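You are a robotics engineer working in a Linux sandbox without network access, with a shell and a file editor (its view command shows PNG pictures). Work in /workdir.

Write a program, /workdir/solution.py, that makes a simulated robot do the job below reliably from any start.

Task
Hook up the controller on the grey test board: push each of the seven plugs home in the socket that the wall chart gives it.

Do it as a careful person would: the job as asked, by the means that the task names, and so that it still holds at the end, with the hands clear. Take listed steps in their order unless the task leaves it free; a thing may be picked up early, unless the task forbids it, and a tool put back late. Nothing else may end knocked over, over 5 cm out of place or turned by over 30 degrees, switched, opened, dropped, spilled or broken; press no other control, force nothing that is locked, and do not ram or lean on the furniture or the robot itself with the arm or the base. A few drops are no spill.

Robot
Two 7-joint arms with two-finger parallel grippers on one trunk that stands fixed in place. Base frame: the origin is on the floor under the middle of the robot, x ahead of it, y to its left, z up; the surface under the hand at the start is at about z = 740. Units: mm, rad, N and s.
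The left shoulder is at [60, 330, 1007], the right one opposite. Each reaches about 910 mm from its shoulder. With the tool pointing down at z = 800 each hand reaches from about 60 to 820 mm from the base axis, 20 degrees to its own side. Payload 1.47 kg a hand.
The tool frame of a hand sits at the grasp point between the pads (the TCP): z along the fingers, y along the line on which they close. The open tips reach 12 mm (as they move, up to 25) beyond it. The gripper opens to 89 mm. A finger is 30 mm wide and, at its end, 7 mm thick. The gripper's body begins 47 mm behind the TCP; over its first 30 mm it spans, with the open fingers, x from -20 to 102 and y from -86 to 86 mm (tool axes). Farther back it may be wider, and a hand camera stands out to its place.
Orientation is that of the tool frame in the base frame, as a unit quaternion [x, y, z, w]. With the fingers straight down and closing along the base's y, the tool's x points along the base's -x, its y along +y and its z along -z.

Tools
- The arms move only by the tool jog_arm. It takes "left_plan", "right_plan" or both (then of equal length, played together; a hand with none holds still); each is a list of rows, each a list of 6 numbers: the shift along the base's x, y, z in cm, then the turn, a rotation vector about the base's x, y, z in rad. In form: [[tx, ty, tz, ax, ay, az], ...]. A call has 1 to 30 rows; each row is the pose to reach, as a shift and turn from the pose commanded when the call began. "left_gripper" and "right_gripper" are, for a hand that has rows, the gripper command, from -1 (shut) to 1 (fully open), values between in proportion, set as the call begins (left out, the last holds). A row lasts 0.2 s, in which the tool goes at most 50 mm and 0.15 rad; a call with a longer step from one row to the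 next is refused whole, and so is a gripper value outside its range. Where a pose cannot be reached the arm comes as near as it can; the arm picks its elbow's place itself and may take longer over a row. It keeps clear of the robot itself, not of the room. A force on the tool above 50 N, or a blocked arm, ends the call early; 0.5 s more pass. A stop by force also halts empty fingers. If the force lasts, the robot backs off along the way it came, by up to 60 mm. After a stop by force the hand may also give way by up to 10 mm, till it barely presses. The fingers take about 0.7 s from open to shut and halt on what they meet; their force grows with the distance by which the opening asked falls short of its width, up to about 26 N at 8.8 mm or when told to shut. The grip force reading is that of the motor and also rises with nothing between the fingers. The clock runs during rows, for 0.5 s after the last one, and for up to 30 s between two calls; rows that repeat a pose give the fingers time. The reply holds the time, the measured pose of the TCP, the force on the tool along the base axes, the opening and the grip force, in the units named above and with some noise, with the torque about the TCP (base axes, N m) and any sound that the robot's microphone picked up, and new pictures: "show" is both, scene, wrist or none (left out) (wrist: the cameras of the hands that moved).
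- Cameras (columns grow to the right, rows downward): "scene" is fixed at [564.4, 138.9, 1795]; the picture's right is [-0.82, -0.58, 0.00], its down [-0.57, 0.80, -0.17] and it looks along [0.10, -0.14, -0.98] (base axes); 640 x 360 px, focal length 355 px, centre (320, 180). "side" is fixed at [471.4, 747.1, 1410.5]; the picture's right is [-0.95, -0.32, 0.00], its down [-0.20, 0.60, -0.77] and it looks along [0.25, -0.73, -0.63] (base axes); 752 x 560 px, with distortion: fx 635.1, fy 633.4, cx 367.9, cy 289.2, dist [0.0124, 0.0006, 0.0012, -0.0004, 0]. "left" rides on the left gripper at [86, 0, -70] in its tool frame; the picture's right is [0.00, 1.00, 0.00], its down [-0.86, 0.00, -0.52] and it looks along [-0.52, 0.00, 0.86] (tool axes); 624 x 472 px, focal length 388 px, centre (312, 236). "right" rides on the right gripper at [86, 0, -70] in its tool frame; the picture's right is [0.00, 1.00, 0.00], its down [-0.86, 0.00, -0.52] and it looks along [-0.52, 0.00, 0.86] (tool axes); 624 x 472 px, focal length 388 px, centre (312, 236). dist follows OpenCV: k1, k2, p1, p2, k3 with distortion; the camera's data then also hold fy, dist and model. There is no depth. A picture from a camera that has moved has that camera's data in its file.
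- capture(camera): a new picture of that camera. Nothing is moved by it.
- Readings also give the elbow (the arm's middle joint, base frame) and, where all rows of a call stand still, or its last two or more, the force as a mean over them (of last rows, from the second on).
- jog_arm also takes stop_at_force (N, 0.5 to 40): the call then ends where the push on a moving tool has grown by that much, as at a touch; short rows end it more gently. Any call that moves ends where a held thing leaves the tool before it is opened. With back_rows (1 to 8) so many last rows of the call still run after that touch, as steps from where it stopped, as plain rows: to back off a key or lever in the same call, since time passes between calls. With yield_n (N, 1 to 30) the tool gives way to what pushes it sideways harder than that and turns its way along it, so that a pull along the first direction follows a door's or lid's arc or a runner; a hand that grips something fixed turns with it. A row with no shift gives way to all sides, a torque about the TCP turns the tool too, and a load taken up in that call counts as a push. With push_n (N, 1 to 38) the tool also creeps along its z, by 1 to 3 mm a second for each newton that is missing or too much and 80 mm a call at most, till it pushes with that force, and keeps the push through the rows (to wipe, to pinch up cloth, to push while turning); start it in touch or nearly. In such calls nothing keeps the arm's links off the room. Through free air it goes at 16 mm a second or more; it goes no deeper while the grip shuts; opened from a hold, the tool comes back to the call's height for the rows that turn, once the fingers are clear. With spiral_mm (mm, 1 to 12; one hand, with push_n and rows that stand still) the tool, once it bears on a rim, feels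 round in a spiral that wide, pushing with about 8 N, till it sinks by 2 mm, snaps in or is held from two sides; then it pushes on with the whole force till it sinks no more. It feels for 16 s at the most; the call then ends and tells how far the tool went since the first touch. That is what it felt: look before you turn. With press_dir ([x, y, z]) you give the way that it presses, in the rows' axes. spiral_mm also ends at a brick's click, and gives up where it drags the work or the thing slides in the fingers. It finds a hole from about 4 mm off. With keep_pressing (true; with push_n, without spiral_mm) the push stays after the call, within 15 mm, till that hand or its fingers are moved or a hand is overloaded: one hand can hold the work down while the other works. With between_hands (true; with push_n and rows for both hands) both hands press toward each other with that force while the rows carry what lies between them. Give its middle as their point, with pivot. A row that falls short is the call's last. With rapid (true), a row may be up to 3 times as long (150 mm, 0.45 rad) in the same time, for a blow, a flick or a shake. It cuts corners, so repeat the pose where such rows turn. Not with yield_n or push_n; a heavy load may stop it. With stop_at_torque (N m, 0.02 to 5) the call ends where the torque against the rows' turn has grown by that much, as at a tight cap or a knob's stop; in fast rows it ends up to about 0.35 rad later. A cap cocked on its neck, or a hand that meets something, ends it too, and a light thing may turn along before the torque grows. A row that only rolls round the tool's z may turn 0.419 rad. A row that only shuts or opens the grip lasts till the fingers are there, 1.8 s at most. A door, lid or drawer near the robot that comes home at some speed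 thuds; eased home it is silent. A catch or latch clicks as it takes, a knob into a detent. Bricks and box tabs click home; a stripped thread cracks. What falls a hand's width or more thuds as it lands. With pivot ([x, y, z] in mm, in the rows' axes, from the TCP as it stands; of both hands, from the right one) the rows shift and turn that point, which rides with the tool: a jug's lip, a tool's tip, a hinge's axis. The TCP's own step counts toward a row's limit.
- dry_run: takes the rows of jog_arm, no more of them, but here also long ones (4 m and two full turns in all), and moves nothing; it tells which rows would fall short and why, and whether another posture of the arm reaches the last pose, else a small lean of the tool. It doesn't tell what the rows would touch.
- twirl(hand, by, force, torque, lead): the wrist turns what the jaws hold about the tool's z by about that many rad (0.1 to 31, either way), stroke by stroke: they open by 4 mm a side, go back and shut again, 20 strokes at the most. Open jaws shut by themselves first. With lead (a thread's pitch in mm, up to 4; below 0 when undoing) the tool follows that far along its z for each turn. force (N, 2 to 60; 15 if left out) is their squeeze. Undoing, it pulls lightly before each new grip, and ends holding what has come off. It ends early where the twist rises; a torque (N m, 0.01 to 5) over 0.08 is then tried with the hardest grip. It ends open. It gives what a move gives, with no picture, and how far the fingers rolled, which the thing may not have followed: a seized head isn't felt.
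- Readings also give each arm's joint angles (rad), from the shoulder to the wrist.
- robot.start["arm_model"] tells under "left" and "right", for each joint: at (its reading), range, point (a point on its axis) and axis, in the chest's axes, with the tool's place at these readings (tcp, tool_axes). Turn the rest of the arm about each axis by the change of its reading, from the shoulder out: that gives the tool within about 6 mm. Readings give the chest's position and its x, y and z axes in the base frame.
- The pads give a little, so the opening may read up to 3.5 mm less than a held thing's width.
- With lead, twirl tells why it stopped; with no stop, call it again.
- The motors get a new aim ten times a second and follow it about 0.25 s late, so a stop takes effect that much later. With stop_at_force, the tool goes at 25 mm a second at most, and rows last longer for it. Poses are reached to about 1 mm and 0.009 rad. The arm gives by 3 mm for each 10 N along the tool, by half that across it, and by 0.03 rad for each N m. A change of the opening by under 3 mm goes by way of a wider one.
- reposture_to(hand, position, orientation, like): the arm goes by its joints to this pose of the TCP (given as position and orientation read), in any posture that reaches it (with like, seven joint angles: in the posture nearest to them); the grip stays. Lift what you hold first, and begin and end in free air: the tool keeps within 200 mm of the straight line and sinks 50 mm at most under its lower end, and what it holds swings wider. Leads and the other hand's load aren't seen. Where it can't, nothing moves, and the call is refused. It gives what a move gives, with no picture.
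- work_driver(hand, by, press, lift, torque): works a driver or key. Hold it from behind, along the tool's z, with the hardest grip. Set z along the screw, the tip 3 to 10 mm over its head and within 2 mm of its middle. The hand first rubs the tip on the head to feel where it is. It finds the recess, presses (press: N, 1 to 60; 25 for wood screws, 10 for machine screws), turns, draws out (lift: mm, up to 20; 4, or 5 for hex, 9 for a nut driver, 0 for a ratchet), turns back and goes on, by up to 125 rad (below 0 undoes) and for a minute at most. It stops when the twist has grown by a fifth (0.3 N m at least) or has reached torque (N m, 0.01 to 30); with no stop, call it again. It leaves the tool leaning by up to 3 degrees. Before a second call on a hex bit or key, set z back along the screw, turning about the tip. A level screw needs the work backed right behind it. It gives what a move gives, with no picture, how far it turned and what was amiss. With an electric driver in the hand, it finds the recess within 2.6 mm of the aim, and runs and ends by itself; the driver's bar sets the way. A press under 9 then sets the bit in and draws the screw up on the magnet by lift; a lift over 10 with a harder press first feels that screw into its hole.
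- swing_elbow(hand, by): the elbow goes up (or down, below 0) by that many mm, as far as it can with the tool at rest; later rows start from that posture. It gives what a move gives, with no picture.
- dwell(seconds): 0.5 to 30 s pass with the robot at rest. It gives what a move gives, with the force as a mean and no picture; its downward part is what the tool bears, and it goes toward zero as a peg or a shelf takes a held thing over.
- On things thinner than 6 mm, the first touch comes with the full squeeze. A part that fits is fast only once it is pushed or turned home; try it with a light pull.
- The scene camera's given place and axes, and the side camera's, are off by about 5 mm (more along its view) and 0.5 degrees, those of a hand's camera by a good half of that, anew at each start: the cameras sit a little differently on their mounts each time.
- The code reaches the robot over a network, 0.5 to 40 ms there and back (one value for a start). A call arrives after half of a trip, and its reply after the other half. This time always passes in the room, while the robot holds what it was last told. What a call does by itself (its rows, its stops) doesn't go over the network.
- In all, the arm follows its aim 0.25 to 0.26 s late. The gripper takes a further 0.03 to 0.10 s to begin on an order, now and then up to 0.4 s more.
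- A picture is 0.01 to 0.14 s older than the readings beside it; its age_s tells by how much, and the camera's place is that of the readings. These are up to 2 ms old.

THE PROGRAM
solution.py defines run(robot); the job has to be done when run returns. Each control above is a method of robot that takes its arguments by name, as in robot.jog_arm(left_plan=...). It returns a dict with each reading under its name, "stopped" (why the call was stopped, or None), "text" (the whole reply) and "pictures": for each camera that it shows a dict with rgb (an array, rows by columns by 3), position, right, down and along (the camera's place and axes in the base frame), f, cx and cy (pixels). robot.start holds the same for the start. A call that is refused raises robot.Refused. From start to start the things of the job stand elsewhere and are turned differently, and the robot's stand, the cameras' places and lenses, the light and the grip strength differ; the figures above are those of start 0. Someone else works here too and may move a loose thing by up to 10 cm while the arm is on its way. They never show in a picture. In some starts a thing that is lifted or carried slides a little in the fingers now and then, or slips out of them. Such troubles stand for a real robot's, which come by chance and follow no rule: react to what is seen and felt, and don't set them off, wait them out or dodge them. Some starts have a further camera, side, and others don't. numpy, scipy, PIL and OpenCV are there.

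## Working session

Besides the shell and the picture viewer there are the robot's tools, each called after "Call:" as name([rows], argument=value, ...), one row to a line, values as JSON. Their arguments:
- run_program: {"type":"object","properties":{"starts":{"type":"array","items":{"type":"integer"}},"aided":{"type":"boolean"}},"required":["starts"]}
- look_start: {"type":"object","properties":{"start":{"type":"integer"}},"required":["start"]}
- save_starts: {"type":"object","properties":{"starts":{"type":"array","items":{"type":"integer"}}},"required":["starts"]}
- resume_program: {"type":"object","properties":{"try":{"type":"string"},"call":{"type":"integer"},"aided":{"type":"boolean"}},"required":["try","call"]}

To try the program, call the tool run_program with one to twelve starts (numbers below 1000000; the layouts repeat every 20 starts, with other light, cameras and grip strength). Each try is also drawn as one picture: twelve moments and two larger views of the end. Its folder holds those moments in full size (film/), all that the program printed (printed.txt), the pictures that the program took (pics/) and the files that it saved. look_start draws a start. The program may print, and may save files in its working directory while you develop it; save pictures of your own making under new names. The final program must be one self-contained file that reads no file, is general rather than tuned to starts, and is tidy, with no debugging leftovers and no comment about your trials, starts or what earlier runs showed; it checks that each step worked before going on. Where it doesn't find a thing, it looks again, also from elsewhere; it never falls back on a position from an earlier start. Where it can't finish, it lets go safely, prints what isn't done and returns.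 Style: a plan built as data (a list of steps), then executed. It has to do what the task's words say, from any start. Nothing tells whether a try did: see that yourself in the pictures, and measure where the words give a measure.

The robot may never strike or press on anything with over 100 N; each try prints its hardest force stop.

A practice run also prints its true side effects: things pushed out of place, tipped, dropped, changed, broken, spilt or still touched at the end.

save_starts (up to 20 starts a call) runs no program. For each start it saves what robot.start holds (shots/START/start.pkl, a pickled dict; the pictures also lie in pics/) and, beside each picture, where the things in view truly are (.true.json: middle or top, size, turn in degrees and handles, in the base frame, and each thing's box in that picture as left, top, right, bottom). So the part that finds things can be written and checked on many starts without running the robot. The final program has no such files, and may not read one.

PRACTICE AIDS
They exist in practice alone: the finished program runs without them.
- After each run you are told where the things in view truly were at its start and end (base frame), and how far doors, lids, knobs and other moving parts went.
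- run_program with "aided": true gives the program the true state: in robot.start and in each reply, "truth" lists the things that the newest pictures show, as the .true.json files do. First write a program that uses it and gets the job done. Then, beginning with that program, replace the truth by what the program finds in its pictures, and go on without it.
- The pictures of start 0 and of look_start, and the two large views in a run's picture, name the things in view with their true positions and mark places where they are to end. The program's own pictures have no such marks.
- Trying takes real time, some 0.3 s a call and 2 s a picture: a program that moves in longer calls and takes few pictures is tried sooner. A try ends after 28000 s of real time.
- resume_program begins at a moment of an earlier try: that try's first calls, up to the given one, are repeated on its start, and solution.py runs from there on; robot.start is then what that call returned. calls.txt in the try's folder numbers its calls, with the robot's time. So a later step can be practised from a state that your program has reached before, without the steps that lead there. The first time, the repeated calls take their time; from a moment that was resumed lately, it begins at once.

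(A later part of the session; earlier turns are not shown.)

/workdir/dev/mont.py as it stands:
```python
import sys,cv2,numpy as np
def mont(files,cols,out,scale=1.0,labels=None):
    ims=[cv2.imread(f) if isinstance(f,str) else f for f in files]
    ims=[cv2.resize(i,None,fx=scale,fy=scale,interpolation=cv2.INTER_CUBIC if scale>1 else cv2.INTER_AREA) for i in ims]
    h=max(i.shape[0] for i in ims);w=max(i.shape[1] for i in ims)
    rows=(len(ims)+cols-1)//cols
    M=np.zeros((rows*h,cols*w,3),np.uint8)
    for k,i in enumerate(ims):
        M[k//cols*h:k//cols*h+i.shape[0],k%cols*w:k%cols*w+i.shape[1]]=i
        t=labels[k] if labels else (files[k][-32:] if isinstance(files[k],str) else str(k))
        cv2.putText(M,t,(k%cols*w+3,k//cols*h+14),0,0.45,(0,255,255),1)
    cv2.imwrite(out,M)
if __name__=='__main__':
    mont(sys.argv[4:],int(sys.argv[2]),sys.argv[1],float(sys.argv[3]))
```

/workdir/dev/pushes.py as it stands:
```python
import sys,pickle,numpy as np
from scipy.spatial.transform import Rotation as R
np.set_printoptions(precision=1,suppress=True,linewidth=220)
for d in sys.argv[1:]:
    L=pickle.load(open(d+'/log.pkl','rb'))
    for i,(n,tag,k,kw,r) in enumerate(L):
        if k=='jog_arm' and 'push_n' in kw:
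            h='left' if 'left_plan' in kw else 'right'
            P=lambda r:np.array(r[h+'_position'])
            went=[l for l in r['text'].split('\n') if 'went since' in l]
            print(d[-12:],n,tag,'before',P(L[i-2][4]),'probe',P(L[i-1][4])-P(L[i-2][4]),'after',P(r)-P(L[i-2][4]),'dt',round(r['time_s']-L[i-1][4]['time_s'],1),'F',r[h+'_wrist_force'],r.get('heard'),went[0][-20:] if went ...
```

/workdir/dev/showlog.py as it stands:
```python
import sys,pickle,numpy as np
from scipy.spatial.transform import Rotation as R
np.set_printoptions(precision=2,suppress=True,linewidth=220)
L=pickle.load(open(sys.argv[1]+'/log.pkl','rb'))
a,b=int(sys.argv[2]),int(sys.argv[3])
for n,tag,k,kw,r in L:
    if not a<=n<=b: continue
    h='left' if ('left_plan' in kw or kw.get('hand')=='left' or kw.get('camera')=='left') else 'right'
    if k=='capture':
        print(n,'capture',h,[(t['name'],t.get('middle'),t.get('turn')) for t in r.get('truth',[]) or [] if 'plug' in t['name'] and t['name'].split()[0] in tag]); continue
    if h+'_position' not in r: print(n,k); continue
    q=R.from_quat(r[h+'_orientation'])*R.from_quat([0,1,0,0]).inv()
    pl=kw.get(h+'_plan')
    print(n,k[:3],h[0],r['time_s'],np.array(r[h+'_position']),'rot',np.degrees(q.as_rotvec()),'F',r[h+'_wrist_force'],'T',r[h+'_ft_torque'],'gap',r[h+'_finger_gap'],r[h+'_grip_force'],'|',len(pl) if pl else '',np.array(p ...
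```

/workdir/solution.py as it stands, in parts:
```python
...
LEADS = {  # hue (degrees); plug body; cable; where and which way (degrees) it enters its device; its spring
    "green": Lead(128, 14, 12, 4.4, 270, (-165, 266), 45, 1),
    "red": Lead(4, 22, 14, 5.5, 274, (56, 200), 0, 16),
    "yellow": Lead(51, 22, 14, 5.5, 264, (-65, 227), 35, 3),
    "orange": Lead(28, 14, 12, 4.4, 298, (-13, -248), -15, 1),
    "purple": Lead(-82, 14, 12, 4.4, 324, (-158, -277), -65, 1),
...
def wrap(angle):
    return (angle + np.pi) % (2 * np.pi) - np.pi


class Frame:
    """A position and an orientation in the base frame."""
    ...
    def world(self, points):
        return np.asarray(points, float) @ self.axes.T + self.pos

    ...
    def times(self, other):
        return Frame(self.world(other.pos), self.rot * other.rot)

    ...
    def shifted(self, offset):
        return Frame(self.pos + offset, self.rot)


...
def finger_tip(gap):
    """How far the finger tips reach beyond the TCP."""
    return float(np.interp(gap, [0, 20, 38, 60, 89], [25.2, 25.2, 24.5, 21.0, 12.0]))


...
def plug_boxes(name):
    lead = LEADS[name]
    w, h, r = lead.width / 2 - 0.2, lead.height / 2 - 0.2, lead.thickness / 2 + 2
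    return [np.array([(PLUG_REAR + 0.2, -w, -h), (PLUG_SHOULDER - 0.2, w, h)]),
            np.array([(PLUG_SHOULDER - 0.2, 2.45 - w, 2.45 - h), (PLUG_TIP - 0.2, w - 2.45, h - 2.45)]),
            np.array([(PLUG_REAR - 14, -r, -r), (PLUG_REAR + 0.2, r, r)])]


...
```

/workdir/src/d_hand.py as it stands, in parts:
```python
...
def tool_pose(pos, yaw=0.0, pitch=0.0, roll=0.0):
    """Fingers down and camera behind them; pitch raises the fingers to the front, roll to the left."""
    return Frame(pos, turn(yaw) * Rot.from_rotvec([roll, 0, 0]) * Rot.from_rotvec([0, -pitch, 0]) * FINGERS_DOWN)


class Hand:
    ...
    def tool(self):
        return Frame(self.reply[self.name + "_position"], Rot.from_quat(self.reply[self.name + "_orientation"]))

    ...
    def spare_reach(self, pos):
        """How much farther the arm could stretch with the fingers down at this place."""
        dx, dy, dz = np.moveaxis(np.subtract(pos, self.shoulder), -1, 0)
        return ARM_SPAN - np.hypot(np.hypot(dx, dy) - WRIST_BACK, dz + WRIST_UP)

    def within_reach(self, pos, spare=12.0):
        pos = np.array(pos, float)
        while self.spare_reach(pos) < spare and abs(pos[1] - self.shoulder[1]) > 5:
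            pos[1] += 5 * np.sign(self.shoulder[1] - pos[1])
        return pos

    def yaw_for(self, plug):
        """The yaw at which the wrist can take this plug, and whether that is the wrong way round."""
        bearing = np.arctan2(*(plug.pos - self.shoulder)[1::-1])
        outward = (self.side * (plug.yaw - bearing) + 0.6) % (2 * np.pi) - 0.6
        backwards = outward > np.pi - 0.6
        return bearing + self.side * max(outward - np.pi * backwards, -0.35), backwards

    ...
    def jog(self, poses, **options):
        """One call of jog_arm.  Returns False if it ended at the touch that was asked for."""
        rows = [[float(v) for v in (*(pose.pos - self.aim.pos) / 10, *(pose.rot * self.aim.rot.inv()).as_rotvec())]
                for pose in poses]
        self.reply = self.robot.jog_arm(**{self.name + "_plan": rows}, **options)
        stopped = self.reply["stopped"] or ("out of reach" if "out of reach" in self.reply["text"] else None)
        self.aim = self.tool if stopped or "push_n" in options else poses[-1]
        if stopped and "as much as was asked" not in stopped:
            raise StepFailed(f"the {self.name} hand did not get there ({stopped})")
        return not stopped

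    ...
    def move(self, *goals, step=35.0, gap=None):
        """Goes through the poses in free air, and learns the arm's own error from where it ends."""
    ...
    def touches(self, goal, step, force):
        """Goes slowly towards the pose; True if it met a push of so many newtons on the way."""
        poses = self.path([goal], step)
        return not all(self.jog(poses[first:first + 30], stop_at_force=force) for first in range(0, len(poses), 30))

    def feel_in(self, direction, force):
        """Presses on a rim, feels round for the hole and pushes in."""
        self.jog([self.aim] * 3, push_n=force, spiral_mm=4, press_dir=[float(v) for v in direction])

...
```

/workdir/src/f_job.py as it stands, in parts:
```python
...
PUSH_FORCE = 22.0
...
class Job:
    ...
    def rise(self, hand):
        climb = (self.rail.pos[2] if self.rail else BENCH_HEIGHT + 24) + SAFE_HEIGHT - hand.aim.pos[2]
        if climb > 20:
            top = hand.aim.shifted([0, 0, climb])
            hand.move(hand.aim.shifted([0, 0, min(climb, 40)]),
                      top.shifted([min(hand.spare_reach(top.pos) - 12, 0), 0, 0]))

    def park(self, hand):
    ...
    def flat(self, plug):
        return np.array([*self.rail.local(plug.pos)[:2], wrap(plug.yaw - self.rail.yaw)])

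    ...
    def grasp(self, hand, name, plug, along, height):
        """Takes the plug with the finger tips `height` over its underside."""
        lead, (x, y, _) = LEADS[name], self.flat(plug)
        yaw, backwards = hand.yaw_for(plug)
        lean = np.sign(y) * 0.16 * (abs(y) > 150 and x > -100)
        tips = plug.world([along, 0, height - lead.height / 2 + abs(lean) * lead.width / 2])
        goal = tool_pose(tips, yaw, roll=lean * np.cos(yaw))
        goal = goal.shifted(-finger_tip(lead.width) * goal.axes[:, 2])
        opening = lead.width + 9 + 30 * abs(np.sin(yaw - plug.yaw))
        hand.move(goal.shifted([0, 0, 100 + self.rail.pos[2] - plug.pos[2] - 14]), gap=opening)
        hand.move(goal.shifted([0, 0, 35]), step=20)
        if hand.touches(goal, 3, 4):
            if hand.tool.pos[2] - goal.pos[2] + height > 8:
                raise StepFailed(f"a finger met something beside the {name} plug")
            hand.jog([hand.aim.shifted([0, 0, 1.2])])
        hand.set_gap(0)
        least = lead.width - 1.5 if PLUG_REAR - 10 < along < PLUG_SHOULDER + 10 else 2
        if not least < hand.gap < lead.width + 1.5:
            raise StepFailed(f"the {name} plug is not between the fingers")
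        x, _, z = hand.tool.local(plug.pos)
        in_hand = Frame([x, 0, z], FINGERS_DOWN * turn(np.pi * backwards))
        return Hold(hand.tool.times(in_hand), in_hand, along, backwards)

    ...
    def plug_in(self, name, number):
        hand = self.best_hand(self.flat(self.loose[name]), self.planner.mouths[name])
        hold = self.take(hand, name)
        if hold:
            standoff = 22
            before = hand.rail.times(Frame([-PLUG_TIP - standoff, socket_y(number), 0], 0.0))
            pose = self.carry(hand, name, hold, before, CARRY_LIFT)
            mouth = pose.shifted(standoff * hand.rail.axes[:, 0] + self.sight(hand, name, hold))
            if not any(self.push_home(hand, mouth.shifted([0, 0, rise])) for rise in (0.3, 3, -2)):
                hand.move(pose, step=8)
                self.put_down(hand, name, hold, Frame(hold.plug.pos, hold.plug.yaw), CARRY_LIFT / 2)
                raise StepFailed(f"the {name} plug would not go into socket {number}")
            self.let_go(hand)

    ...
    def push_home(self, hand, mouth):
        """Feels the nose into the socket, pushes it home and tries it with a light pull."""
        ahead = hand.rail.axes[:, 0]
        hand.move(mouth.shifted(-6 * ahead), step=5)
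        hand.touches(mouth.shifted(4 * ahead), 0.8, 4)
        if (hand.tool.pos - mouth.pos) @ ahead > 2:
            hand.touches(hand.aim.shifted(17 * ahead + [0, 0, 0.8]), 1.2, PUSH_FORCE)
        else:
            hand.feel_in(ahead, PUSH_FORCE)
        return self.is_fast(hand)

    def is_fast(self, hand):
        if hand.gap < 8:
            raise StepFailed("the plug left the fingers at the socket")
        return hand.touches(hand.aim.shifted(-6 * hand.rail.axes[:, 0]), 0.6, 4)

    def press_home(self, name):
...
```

```bash
cd /workdir && python3 dev/pushes.py runs/008_start*; python3 - <<'E'
import pickle
L=pickle.load(open('/workdir/runs/008_start4/log.pkl','rb'))
for n,tag,k,kw,r in L:
    if n==190:
        for t in r['truth']: print(t)
E
```

```text
s/008_start1 81 plug_in:red:2 before [661.7 132.3 785.3] probe [ 6.8 -0.8  1.2] after [19.  -1.6  5.9] dt 12.6 F [-1.8, 0.4, 0.1] snap h: [11.9, -0.7, 4.8] it sank and bears again, or is held from
s/008_start1 97 plug_in:green:1 before [665.1 178.7 783.7] probe [ 3.6 -0.2  1.7] after [14.5 -0.3  3.3] dt 3.5 F [-2.1, 0.1, -0.2] snap ch: [6.9, -0.1, 1.5] it sank and bears again, or is held from
s/008_start1 113 plug_in:yellow:3 before [666.3  87.3 783. ] probe [ 5.  -0.6  0.7] after [14.3 -1.5  1.4] dt 2.9 F [-0.4, 0.5, 0.4] snap ch: [7.4, -0.3, 0.1] it sank and bears again, or is held from
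s/008_start1 146 plug_in:black:6 before [665.5 -52.6 785.1] probe [6.3 0.6 1.5] after [16.7  1.5  2.7] dt 8.4 F [-0.7, -0.5, 0.2] snap ch: [10.2, 0.8, 0.9]  it sank and bears again, or is held fro
s/008_start1 187 plug_in:orange:4 before [666.8  40.7 783.4] probe [ 5.7 -0.3  1.1] after [16.7 -0.5  2.8] dt 3.6 F [-0.5, 0.5, 1.3] snap ch: [7.1, -0.3, 1.4] it sank and bears again, or is held from
s/008_start1 209 plug_in:blue:7 before [665.9 -97.9 787.8] probe [5.2 0.3 0.3] after [16.6  0.7  1.7] dt 3.9 F [-2.3, 0.7, 0.9] snap uch: [7.1, 0.4, 1.1]  it sank and bears again, or is held fro
s/008_start1 227 plug_in:purple:5 before [671.3  -6.2 786.9] probe [ 3.7 -0.2 -1.7] after [12.3  1.   1.1] dt 10.9 F [-3.4, -2.1, 0.5] None uch: [4.5, 0.7, 1.0]  it sank and bears again, or is held fro
/008_start13 73 plug_in:yellow:3 before [661.6  85.8 786. ] probe [ 7.1  0.  -0.4] after [18.2  0.3  1.7] dt 3.9 F [0.1, 0.2, 0.3] snap ch: [8.6, -0.1, 1.7] it sank and bears again, or is held from
/008_start13 147 plug_in:black:6 before [665.  -51.6 787.9] probe [ 4.2 -0.7  0.6] after [16.4  0.7  1.8] dt 5.9 F [-0.7, 0.9, -0.7] snap ch: [10.8, 0.9, 1.2]  it sank and bears again, or is held fro
/008_start13 209 plug_in:purple:5 before [665.6  -5.2 785.7] probe [ 6.3 -0.8  1.1] after [18.  -0.2  2.4] dt 3.7 F [-2.9, -0.9, 0.9] snap uch: [7.4, 0.3, 1.3]  it sank and bears again, or is held fro
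s/008_start4 56 plug_in:red:2 before [662.  132.3 784.5] probe [ 5.  -0.6  0.5] after [15.9 -0.4  2.2] dt 3.1 F [-1.5, 0.0, -0.5] snap uch: [9.3, 0.3, 1.4] it sank and bears again, or is held from
s/008_start4 72 plug_in:green:1 before [662.8 177.4 786.2] probe [5.3 1.  0.1] after [15.9  0.7  1.4] dt 3.4 F [-1.4, 0.4, 0.4] snap ch: [6.9, -0.3, 1.3] it sank and bears again, or is held from
s/008_start4 88 plug_in:yellow:3 before [662.2  86.2 784.9] probe [5.5 0.3 0.6] after [16.2 -0.2  2. ] dt 3.1 F [-0.9, -0.1, -0.7] snap uch: [9.0, 0.0, 1.4] it sank and bears again, or is held from
s/008_start4 121 plug_in:black:6 before [663.  -51.4 786.3] probe [5.1 0.1 0.9] after [16.2  0.3  2.7] dt 2.9 F [-2.5, -1.0, 1.0] snap ch: [9.6, -0.1, 1.8]  it sank and bears again, or is held fro
s/008_start4 156 plug_in:orange:4 before [661.9  40.1 785.8] probe [5.9 0.1 0.8] after [16.8 -0.3  2.4] dt 3.4 F [-0.1, 0.7, 0.7] snap ch: [7.1, -0.1, 1.5] it sank and bears again, or is held from
s/008_start4 193 plug_in:purple:5 before [664.9  -6.1 787.4] probe [ 6.1  0.2 -0.1] after [17.3  1.1  1.4] dt 4.4 F [-3.3, -1.6, 1.2] snap uch: [7.1, 0.9, 1.5]  it sank and bears again, or is held fro
s/008_start6 73 plug_in:red:2 before [662.8  32.1 786.1] probe [7.8 0.3 0.3] after [19.5  0.   2.8] dt 5.6 F [-6.3, 1.4, 0.8] snap ch: [9.7, -0.2, 2.3] it sank and bears again, or is held from
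{'name': 'red lead', 'centre': [652.0, 195.0, 755.0], 'corners': [[598.0, 155.0, 760.0], [658.0, 131.0, 767.0], [754.0, 240.0, 762.0], [676.0, 236.0, 746.0]], 'top_z': 767.0}
{'name': 'red lead plug', 'centre': [689.0, 132.0, 766.0], 'size': [22.0, 14.0, 38.0], 'yaw': -90.0, 'tilt': 88, 'foot_top_z': [758.0, 773.0]}
{'name': 'yellow lead', 'centre': [598.0, 168.0, 757.0], 'corners': [[575.0, 213.0, 746.0], [609.0, 99.0, 762.0], [664.0, 86.0, 767.0], [633.0, 267.0, 774.0]], 'top_z': 774.0}
{'name': 'yellow lead plug', 'centre': [689.0, 86.0, 766.0], 'size': [22.0, 14.0, 38.0], 'yaw': -90.0, 'tilt': 87, 'foot_top_z': [758.0, 774.0]}
{'name': 'green lead', 'centre': [554.0, 211.0, 756.0], 'corners': [[498.0, 230.0, 747.0], [592.0, 166.0, 761.0], [664.0, 178.0, 766.0], [533.0, 306.0, 774.0]], 'top_z': 775.0}
{'name': 'green lead plug', 'centre': [689.0, 178.0, 765.0], 'size': [14.0, 12.0, 38.0], 'yaw': -90.0, 'tilt': 88, 'foot_top_z': [759.0, 772.0]}
{'name': 'purple lead', 'centre': [536.0, -99.0, 753.0], 'corners': [[501.0, -151.0, 746.0], [540.0, -237.0, 780.0], [632.0, -5.0, 764.0], [565.0, -11.0, 754.0]], 'top_z': 781.0}
{'name': 'purple lead plug', 'centre': [657.0, -5.0, 765.0], 'size': [14.0, 12.0, 38.0], 'yaw': -90.0, 'tilt': 90, 'foot_top_z': [758.0, 771.0]}
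{'name': 'blue lead', 'centre': [579.0, -145.0, 752.0], 'corners': [[525.0, -165.0, 746.0], [623.0, -228.0, 758.0], [664.0, -98.0, 765.0], [551.0, -105.0, 750.0]], 'top_z': 766.0}
{'name': 'blue lead plug', 'centre': [689.0, -98.0, 765.0], 'size': [14.0, 12.0, 38.0], 'yaw': -90.0, 'tilt': 90, 'foot_top_z': [759.0, 771.0]}
{'name': 'orange lead', 'centre': [637.0, -86.0, 762.0], 'corners': [[633.0, 29.0, 763.0], [666.0, -202.0, 776.0], [685.0, -208.0, 788.0], [664.0, 40.0, 766.0]], 'top_z': 789.0}
{'name': 'orange lead plug', 'centre': [689.0, 40.0, 765.0], 'size': [14.0, 12.0, 38.0], 'yaw': -90.0, 'tilt': 88, 'foot_top_z': [759.0, 772.0]}
{'name': 'black lead', 'centre': [673.0, -116.0, 755.0], 'corners': [[606.0, -69.0, 754.0], [784.0, -164.0, 782.0], [784.0, -164.0, 782.0], [626.0, -46.0, 762.0]], 'top_z': 783.0}
{'name': 'black lead plug', 'centre': [689.0, -52.0, 766.0], 'size': [17.0, 12.0, 38.0], 'yaw': -90.0, 'tilt': 87, 'foot_top_z': [759.0, 773.0]}
{'name': 'yellow nut driver', 'centre': [558.0, 463.0, 809.0], 'size': [28.0, 28.0, 125.0], 'yaw': -90.0, 'tilt': 0, 'foot_top_z': [747.0, 872.0]}
{'name': 'long nut', 'centre': [423.0, 508.0, 747.0], 'size': [10.0, 12.0, 14.0], 'yaw': -90.0, 'tilt': 0, 'foot_top_z': [740.0, 754.0]}
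```

```bash
cd /workdir && cat dev/layouts.py; python3 - <<'E'
exec(open('/workdir/dev/layouts.py').read())
E
python3 dev/showlog.py runs/008_start13 110 124
```

```text
import json,glob,numpy as np
def layout(s):
    T={}
    for f in glob.glob(f'/workdir/shots/{s}/pics/*.true.json'):
        for x in json.load(open(f))['things']: T[x['name']]=x
    return T
RAILY={6:-60,10:-10,19:-10,12:90,15:90,16:90,17:90,3:140}
def plugs(s):
    T=layout(s);Y=RAILY.get(s,40);out={}
    for n in 'red yellow green purple blue orange black'.split():
        p=T.get(n+' lead plug')
        if p: out[n]=(p['centre'][0]-698,p['centre'][1]-Y,((p['yaw']+90+90)%180)-90)
    return out
if __name__=='__main__':
    for s in range(20): print(f'{s:2d}',' '.join(f'{n[:3]}({x:4.0f},{y:4.0f},{a:3.0f})' for n,(x,y,a) in plugs(s).items()))
 0 red( -97, 177,  2) yel( -73,  90,-11) gre(-152,  45, -7) pur(-140,   3,  2) blu( -68, -27,  0) ora( -67,-126,  0) bla( -46,-188, -1)
 1 red( -85, 175, 11) yel( -68, 103, -2) gre( -84,  40,-11) pur(-100,  -9, 12) blu(-116, -56, 11) ora( -82, -94,-10) bla( -38,-169,  4)
 2 red(-124, 182,  3) yel( -92, 125,  1) gre( -96,  65,-11) pur(-132, -13,  9) blu( -74, -26, -2) ora(-126,-103, -3) bla(-106,-168,  6)
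 3 red( -65, 166,  6) yel( -66,  86, -9) gre(-119,  48, -4) pur(-107,  -3,  7) blu(-109, -42, -1) ora(-118,-119, -8) bla( -56,-177,  4)
 4 red( -93, 137,  7) yel(-119,  96, -1) gre(-143,  57, -3) pur( -89,  -3, 14) blu( -72, -69,  2) ora(-129,-104, -1) bla( -71,-137, -3)
 5 red(-125, 132, -1) yel(-135,  78,  1) gre(-130,  30, -5) pur( -79, -19, 11) blu(-139, -52,  8) ora(-102,-101, -8) bla( -62,-190,  5)
 6 red(-119, 134,  1) yel( -94,  87, -1) gre(-145,  48, -9) pur( -80,   1,  1) blu( -85, -49, 11) ora( -66,-139,-12) bla( -72,-184,  4)
 7 red( -85, 160,  6) yel(-133,  84, -6) gre(-125,  40, -9) pur(-124, -16,  2) blu(-140, -59,  5) ora( -74,-105, -8) bla( -79,-149,  4)
 8 red( -87, 172, -2) yel( -62, 113, -3) gre(-106,  57,-11) pur( -81, -18, 14) blu( -68, -68, 11) ora(-117,-110, -2) bla( -56,-138,  1)
 9 red(-131, 161,  9) yel(-107, 104,  3) gre(-133,  35, -6) pur(-124, -22,  2) blu( -94, -56,  9) ora(-117,-136, -5) bla( -96,-188,  9)
10 red( -94, 134, -1) yel(-102,  86, -8) gre(-101,  41, -6) pur( -83, -16,  8) blu( -85, -50,  2) ora( -68,-138, -8) bla( -99,-185,  1)
11 red(-110, 146, 12) yel(-102,  93, -3) gre( -93,  45, -7) pur(-105,  -8,  9) blu(-103, -72,  0) ora(-115,-136, -6) bla( -39,-190,  7)
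12 red( -71, 146,  9) yel(-132, 115, -6) gre(-142,  67, -3) pur(-123,  -7,  7) blu(-137, -66, -1) ora(-113,-115,  1) bla( -78,-152,  6)
13 red( -58, 166,  5) yel( -59, 111, -5) gre(-103,  62,-15) pur( -96, -19,  7) blu(-134, -53,  0) ora(-118,-111,  3) bla( -96,-173,  8)
14 red(-130, 138,  3) yel( -74, 109, -4) gre(-150,  30, -9) pur(-110,  -2,  1) blu(-114, -57, -2) ora(-102, -90, -1) bla(-100,-157,  0)
15 red(-116, 147,  2) yel( -75,  80,  3) gre(-153,  63,  0) pur( -77, -24,  5) blu(-135, -59,  4) ora(-125,-114,-11) bla(-111,-164,  4)
16 red(-114, 139,  3) yel( -96,  93, -6) gre( -90,  49, -7) pur( -72, -13,  0) blu(-133, -63,  9) ora( -75, -87, -6) bla( -98,-176,  3)
17 red( -55, 143, 12) yel(-127, 107, -6) gre(-106,  71, -1) pur(-145,  12,  3) blu( -99, -22,  0) ora( -55,-107, -4) bla( -41,-184,  5)
18 red( -77, 148, 11) yel(-108,  92,  1) gre(-127,  34,-10) pur( -74,  -4, 10) blu( -93, -56,  7) ora(-124, -92,-10) bla( -53,-181,  0)
19 red( -90, 183,  3) yel( -98, 106, -1) gre(-144,  32,-13) pur( -92, -13,  8) blu( -96, -65,  8) ora( -59, -99, -7) bla( -66,-147,  2)
110 jog l 165.4 [645.1  41.1 786.1] rot [ 0.11  0.11 -0.23] F [0.3, 0.6, -0.6] T [-0.02, 0.0, 0.01] gap 14.0 27.8 | 18 [ 73.34 111.99  14.79] {}  
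111 capture left [('orange lead plug', None, None)]
112 jog l 167.0 [662.   39.7 787.2] rot [ 0.11  0.11 -0.11] F [-0.4, 0.5, -0.1] T [-0.03, -0.01, 0.0] gap 14.0 27.9 | 5 [16.39 -0.41  0.49] {}  
113 jog l 170.4 [671.7  40.  787.9] rot [ 0.11  0.11 -0.11] F [-0.2, -0.1, -1.0] T [-0.03, -0.02, 0.01] gap 14.0 28.0 | 13 [10.03  0.37 -0.13] {'stop_at_force': 4} stopped in row 13 (left hand): 
114 jog l 173.9 [681.8  39.8 788.1] rot [ 0.23  0.92 -0.11] F [-16.5, 4.0, 6.1] T [0.06, 0.27, 0.08] gap 14.0 27.9 | 15 [17.   -0.04  0.8 ] {'stop_at_force': 22.0}  snap
115 jog l 176.7 [681.6  39.9 787.8] rot [ 0.11  0.34 -0.11] F [-5.3, 1.8, 3.3] T [0.0, 0.11, 0.05] gap 14.0 27.7 | 11 [-6.    0.01  0.  ] {'stop_at_force': 4}  
116 jog l 178.4 [662.4  40.7 788.8] rot [ 0.    0.   -0.11] F [0.3, 0.1, -0.2] T [-0.01, 0.0, 0.05] gap 14.0 27.9 | 6 [-20.63   0.71   0.88] {}  pop
117 jog l 181.7 [671.5  40.2 788.1] rot [ 0.    0.11 -0.23] F [0.0, -1.6, -1.2] T [-0.01, 0.06, -0.05] gap 14.0 27.9 | 13 [ 9.87 -0.03  0.31] {'stop_at_force': 4}  
118 jog l 185.2 [681.8  39.9 788.3] rot [ 0.23  1.15 -0.23] F [-15.8, 3.0, 2.1] T [0.1, 0.29, 0.07] gap 14.0 28.5 | 15 [17.   -0.04  0.8 ] {'stop_at_force': 22.0}  snap
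119 jog l 188.1 [681.4  40.1 788. ] rot [-0.23  0.23 -0.34] F [-2.4, -1.9, -2.6] T [-0.02, 0.11, 0.01] gap 14.0 28.1 | 11 [-6.    0.01  0.  ] {'stop_at_force': 4}  
120 jog l 189.8 [662.1  40.8 784.4] rot [-0.23 -0.23 -0.23] F [-0.6, 0.4, 0.2] T [0.02, 0.03, 0.03] gap 14.0 27.7 | 6 [-21.     0.05  -5.8 ] {}  pop
121 jog l 192.9 [671.2  40.7 784.7] rot [-0.23 -0.23 -0.23] F [0.0, -0.5, -0.4] T [0.01, 0.01, -0.01] gap 14.0 27.5 | 13 [ 9.99 -0.07  0.07] {'stop_at_force': 4}  
122 jog l 195.4 [671.7  40.1 783.7] rot [-0.23  0.8  -0.34] F [-2.1, -0.1, -0.4] T [0.01, 0.04, 0.0] gap 14.0 27.9 | 15 [17.   -0.04  0.8 ] {'stop_at_force': 22.0} stopped in row 10 (left hand): 
123 jog l 198.2 [666.4  41.6 783.6] rot [ 0.11  0.   -0.23] F [0.1, -1.0, -0.7] T [-0.05, -0.03, 0.02] gap 14.0 27.6 | 11 [-6.    0.01  0.  ] {'stop_at_force': 4}  
124 jog l 199.5 [647.   42.1 787.3] rot [ 0.34 -0.57 -0.23] F [-0.7, 0.1, -0.3] T [0.03, -0.02, -0.01] gap 14.0 28.0 | 4 [-19.63   0.97   2.88] {}  
```

```bash
cd /workdir && python3 dev/showlog.py runs/008_start13 78 90; python3 dev/mont.py /tmp/m.png 3 1 runs/008_start13/c079_left.jpg runs/008_start13/c084_left.jpg runs/008_start13/c089_left.jpg runs/008_start1/c071_left.jpg runs/008_start1/c076_left.jpg runs/008_start1/c078_left.jpg
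```

```text
78 jog l 116.2 [650.1 209.  872.6] rot [ 0.    0.   -0.34] F [0.0, -0.6, -0.6] T [0.01, 0.01, -0.01] gap 88.7 0.0 | 8 [  84.21  167.09 -145.63] {'left_gripper': 1.0}  
79 capture left [('red lead plug', None, None)]
80 jog l 117.7 [629.9 202.9 872.9] rot [8.95 0.34 5.05] F [0.3, -0.9, 0.3] T [0.0, -0.01, 0.01] gap 31.6 0.1 | 3 [-20.41  -5.76  -1.25] {'left_gripper': -0.3}  
81 jog l 119.2 [630.2 201.7 808.5] rot [8.95 0.34 4.93] F [0.1, -0.5, 0.4] T [0.03, 0.02, -0.01] gap 31.6 0.1 | 5 [ -0.03  -0.23 -64.24] {}  
82 jog l 122.2 [630.8 202.4 773. ] rot [9.64 0.57 5.4 ] F [1.2, 0.8, -0.8] T [-0.06, -0.02, -0.03] gap 31.6 0.1 | 12 [ -0.15   0.25 -35.14] {'stop_at_force': 4}  
83 jog l 123.6 [630.8 202.  773.3] rot [9.64 0.57 5.4 ] F [1.0, -0.4, 0.3] T [-0.01, -0.01, 0.01] gap 23.2 28.4 | 3 [0. 0. 0.] {'left_gripper': -1.0}  
84 capture left [('red lead plug', None, None)]
85 jog l 127.0 [648.2 132.3 789.2] rot [ 0.23  0.11 -0.11] F [-0.2, -0.3, 0.4] T [0.0, 0.0, -0.01] gap 0.1 22.3 | 14 [ 17.56 -69.24  13.53] {} stopped in row 14 (left hand): 
86 jog l 128.5 [648.2 132.3 789.1] rot [ 0.23  0.11 -0.11] F [0.9, 0.6, 0.2] T [0.01, 0.06, -0.02] gap 20.6 0.0 | 3 [0. 0. 0.] {'left_gripper': -0.53}  
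87 jog l 130.2 [646.6 132.7 888.1] rot [ 0.23  0.11 -0.11] F [-0.2, 0.2, 0.3] T [-0.04, 0.01, -0.01] gap 20.6 0.1 | 5 [ 0.   0.  99.5] {}  
88 jog l 132.1 [ 565.4   40.9 1021.2] rot [ 0.11 -0.11 -0.11] F [-0.3, 0.1, -0.2] T [0.05, -0.01, -0.04] gap 88.8 0.0 | 7 [-81.48 -91.71 131.24] {'left_gripper': 1.0}  
89 capture left [('red lead plug', None, None)]
90 jog l 135.1 [612.2  21.4 872.8] rot [ 0.11  0.   -0.11] F [0.2, -0.3, -1.0] T [-0.01, 0.0, -0.01] gap 88.8 0.1 | 6 [  46.36  -18.41 -146.51] {'left_gripper': 1.0}  
```

View /tmp/m.png

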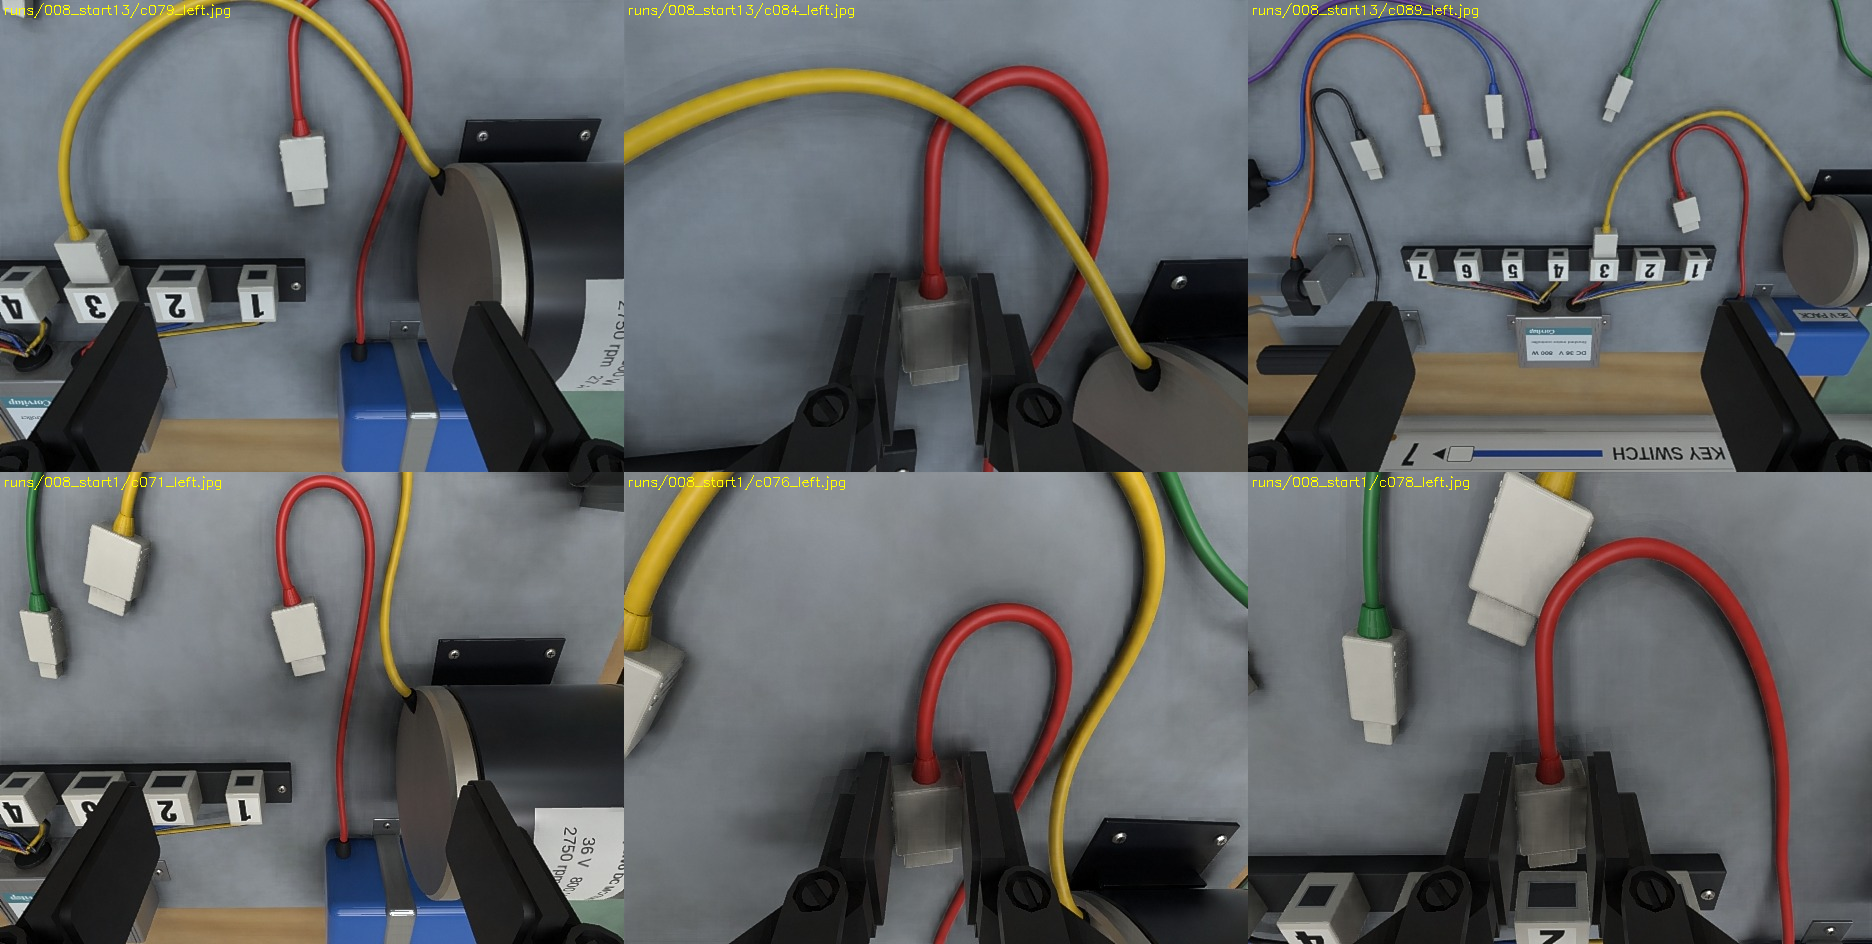

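```bash
cd /workdir && python3 - <<'E'
import re
def sub(f,a,b):
    s=open(f).read(); assert s.count(a)==1,(f,a,s.count(a)); open(f,'w').write(s.replace(a,b))
sub('src/d_hand.py','''        pos = np.array(pos, float)
        while self.spare_reach(pos) < spare and abs(pos[1] - self.shoulder[1]) > 5:
            pos[1] += 5 * np.sign(self.shoulder[1] - pos[1])
        return pos
''','''        """The place, moved sideways and then back as far as the arm needs."""
        pos = np.array(pos, float)
        for axis in (1, 0):
            while self.spare_reach(pos) < spare and abs(pos[axis] - self.shoulder[axis]) > 5:
                pos[axis] += 5 * np.sign(self.shoulder[axis] - pos[axis])
        return pos
''')
sub('src/d_hand.py','''        if stopped and "as much as was asked" not in stopped:
''','''        if stopped and "as much as was asked" not in stopped and "push_n" not in options:
''')
sub('src/f_job.py','''        if climb > 20:
            top = hand.aim.shifted([0, 0, climb])
            hand.move(hand.aim.shifted([0, 0, min(climb, 40)]),
                      top.shifted([min(hand.spare_reach(top.pos) - 12, 0), 0, 0]))
''','''        if climb > 20:
            top = tool_pose(hand.aim.pos + [0, 0, climb], wrap(hand.aim.yaw + np.pi))
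            hand.move(Frame(hand.aim.pos + [0, 0, min(climb, 40)], top.rot),
                      top.shifted([min(hand.spare_reach(top.pos) - 12, 0), 0, 0]))
''')
sub('src/f_job.py','''        lead, (x, y, _) = LEADS[name], self.flat(plug)
        yaw, backwards = hand.yaw_for(plug)
        lean = np.sign(y) * 0.16 * (abs(y) > 150 and x > -100)
        tips = plug.world([along, 0, height - lead.height / 2 + abs(lean) * lead.width / 2])
        goal = tool_pose(tips, yaw, roll=lean * np.cos(yaw))
        goal = goal.shifted(-finger_tip(lead.width) * goal.axes[:, 2])
''','''        lead = LEADS[name]
        yaw, backwards = hand.yaw_for(plug)
        goal = tool_pose(plug.world([along, 0, height - lead.height / 2 + finger_tip(lead.width)]), yaw)
''')
sub('src/f_job.py','''        hand.move(mouth.shifted(-6 * ahead), step=5)
        hand.touches(mouth.shifted(4 * ahead), 0.8, 4)
        if (hand.tool.pos - mouth.pos) @ ahead > 2:
            hand.touches(hand.aim.shifted(17 * ahead + [0, 0, 0.8]), 1.2, PUSH_FORCE)
        else:
            hand.feel_in(ahead, PUSH_FORCE)
        return self.is_fast(hand)
''','''        hand.move(mouth.shifted(-6 * ahead), step=5)
        hand.touches(mouth.shifted(26 * ahead), 1.2, PUSH_FORCE)
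        return self.is_fast(hand)
''')
sub('src/f_job.py','''        return hand.touches(hand.aim.shifted(-6 * hand.rail.axes[:, 0]), 0.6, 4)
''','''        back, before = -hand.rail.axes[:, 0], hand.tool
        hand.touches(before.shifted(7 * back), 0.6, 4)
        return (hand.tool.pos - before.pos) @ back < 3
''')
sub('src/f_job.py','''for rise in (0.3, 3, -2)):''','''for rise in (0.8, 0, 1.8, 0.8, 3, -1.5)):''')
E
cat > dev/tail3.py <<'E'

_sight=Job.sight
def sight(self,hand,name,hold):
    r=_sight(self,hand,name,hold); self._hold=hold; self._r=r; self._name=name; self._scan=True; self._t0=hand.tool; return r
Job.sight=sight
_push=Job.push_home
SC=[]
def push_home(self,hand,mouth):
    if self._scan:
        self._scan=False
        ahead=hand.rail.axes[:,0]; m=mouth.shifted([0,0,-0.8]); nose0=m.times(self._hold.in_hand).world([19,0,0])
        out=[]
        for dy,dz in [(0,-2),(0,-1),(0,0),(0,1),(0,2),(0,3),(-2,.5),(-1,.5),(1,.5),(2,.5)]:
            a=m.shifted([0,dy,dz])
            hand.move(a.shifted(-6*ahead),step=5)
            st=hand.touches(a.shifted(9*ahead),0.8,3.5)
            e=hand.tool.times(self._hold.in_hand).world([19,0,0])-nose0
            out.append((dy,dz,st,*e)); 
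        print('    SCAN',self._name,hand.name,' '.join(f'({a},{b}:{x:.1f},{y:.1f},{z:.1f})' for a,b,s,x,y,z in out))
        SC.append((self._name,hand.name,out,nose0,self._r)); pickle.dump(SC,open('scan.pkl','wb'))
    return _push(self,hand,mouth)
Job.push_home=push_home
E
cat src/*.py dev/tail2.py dev/tail3.py > solution.py && python3 -c "import solution"
```

```text
(no output)
```

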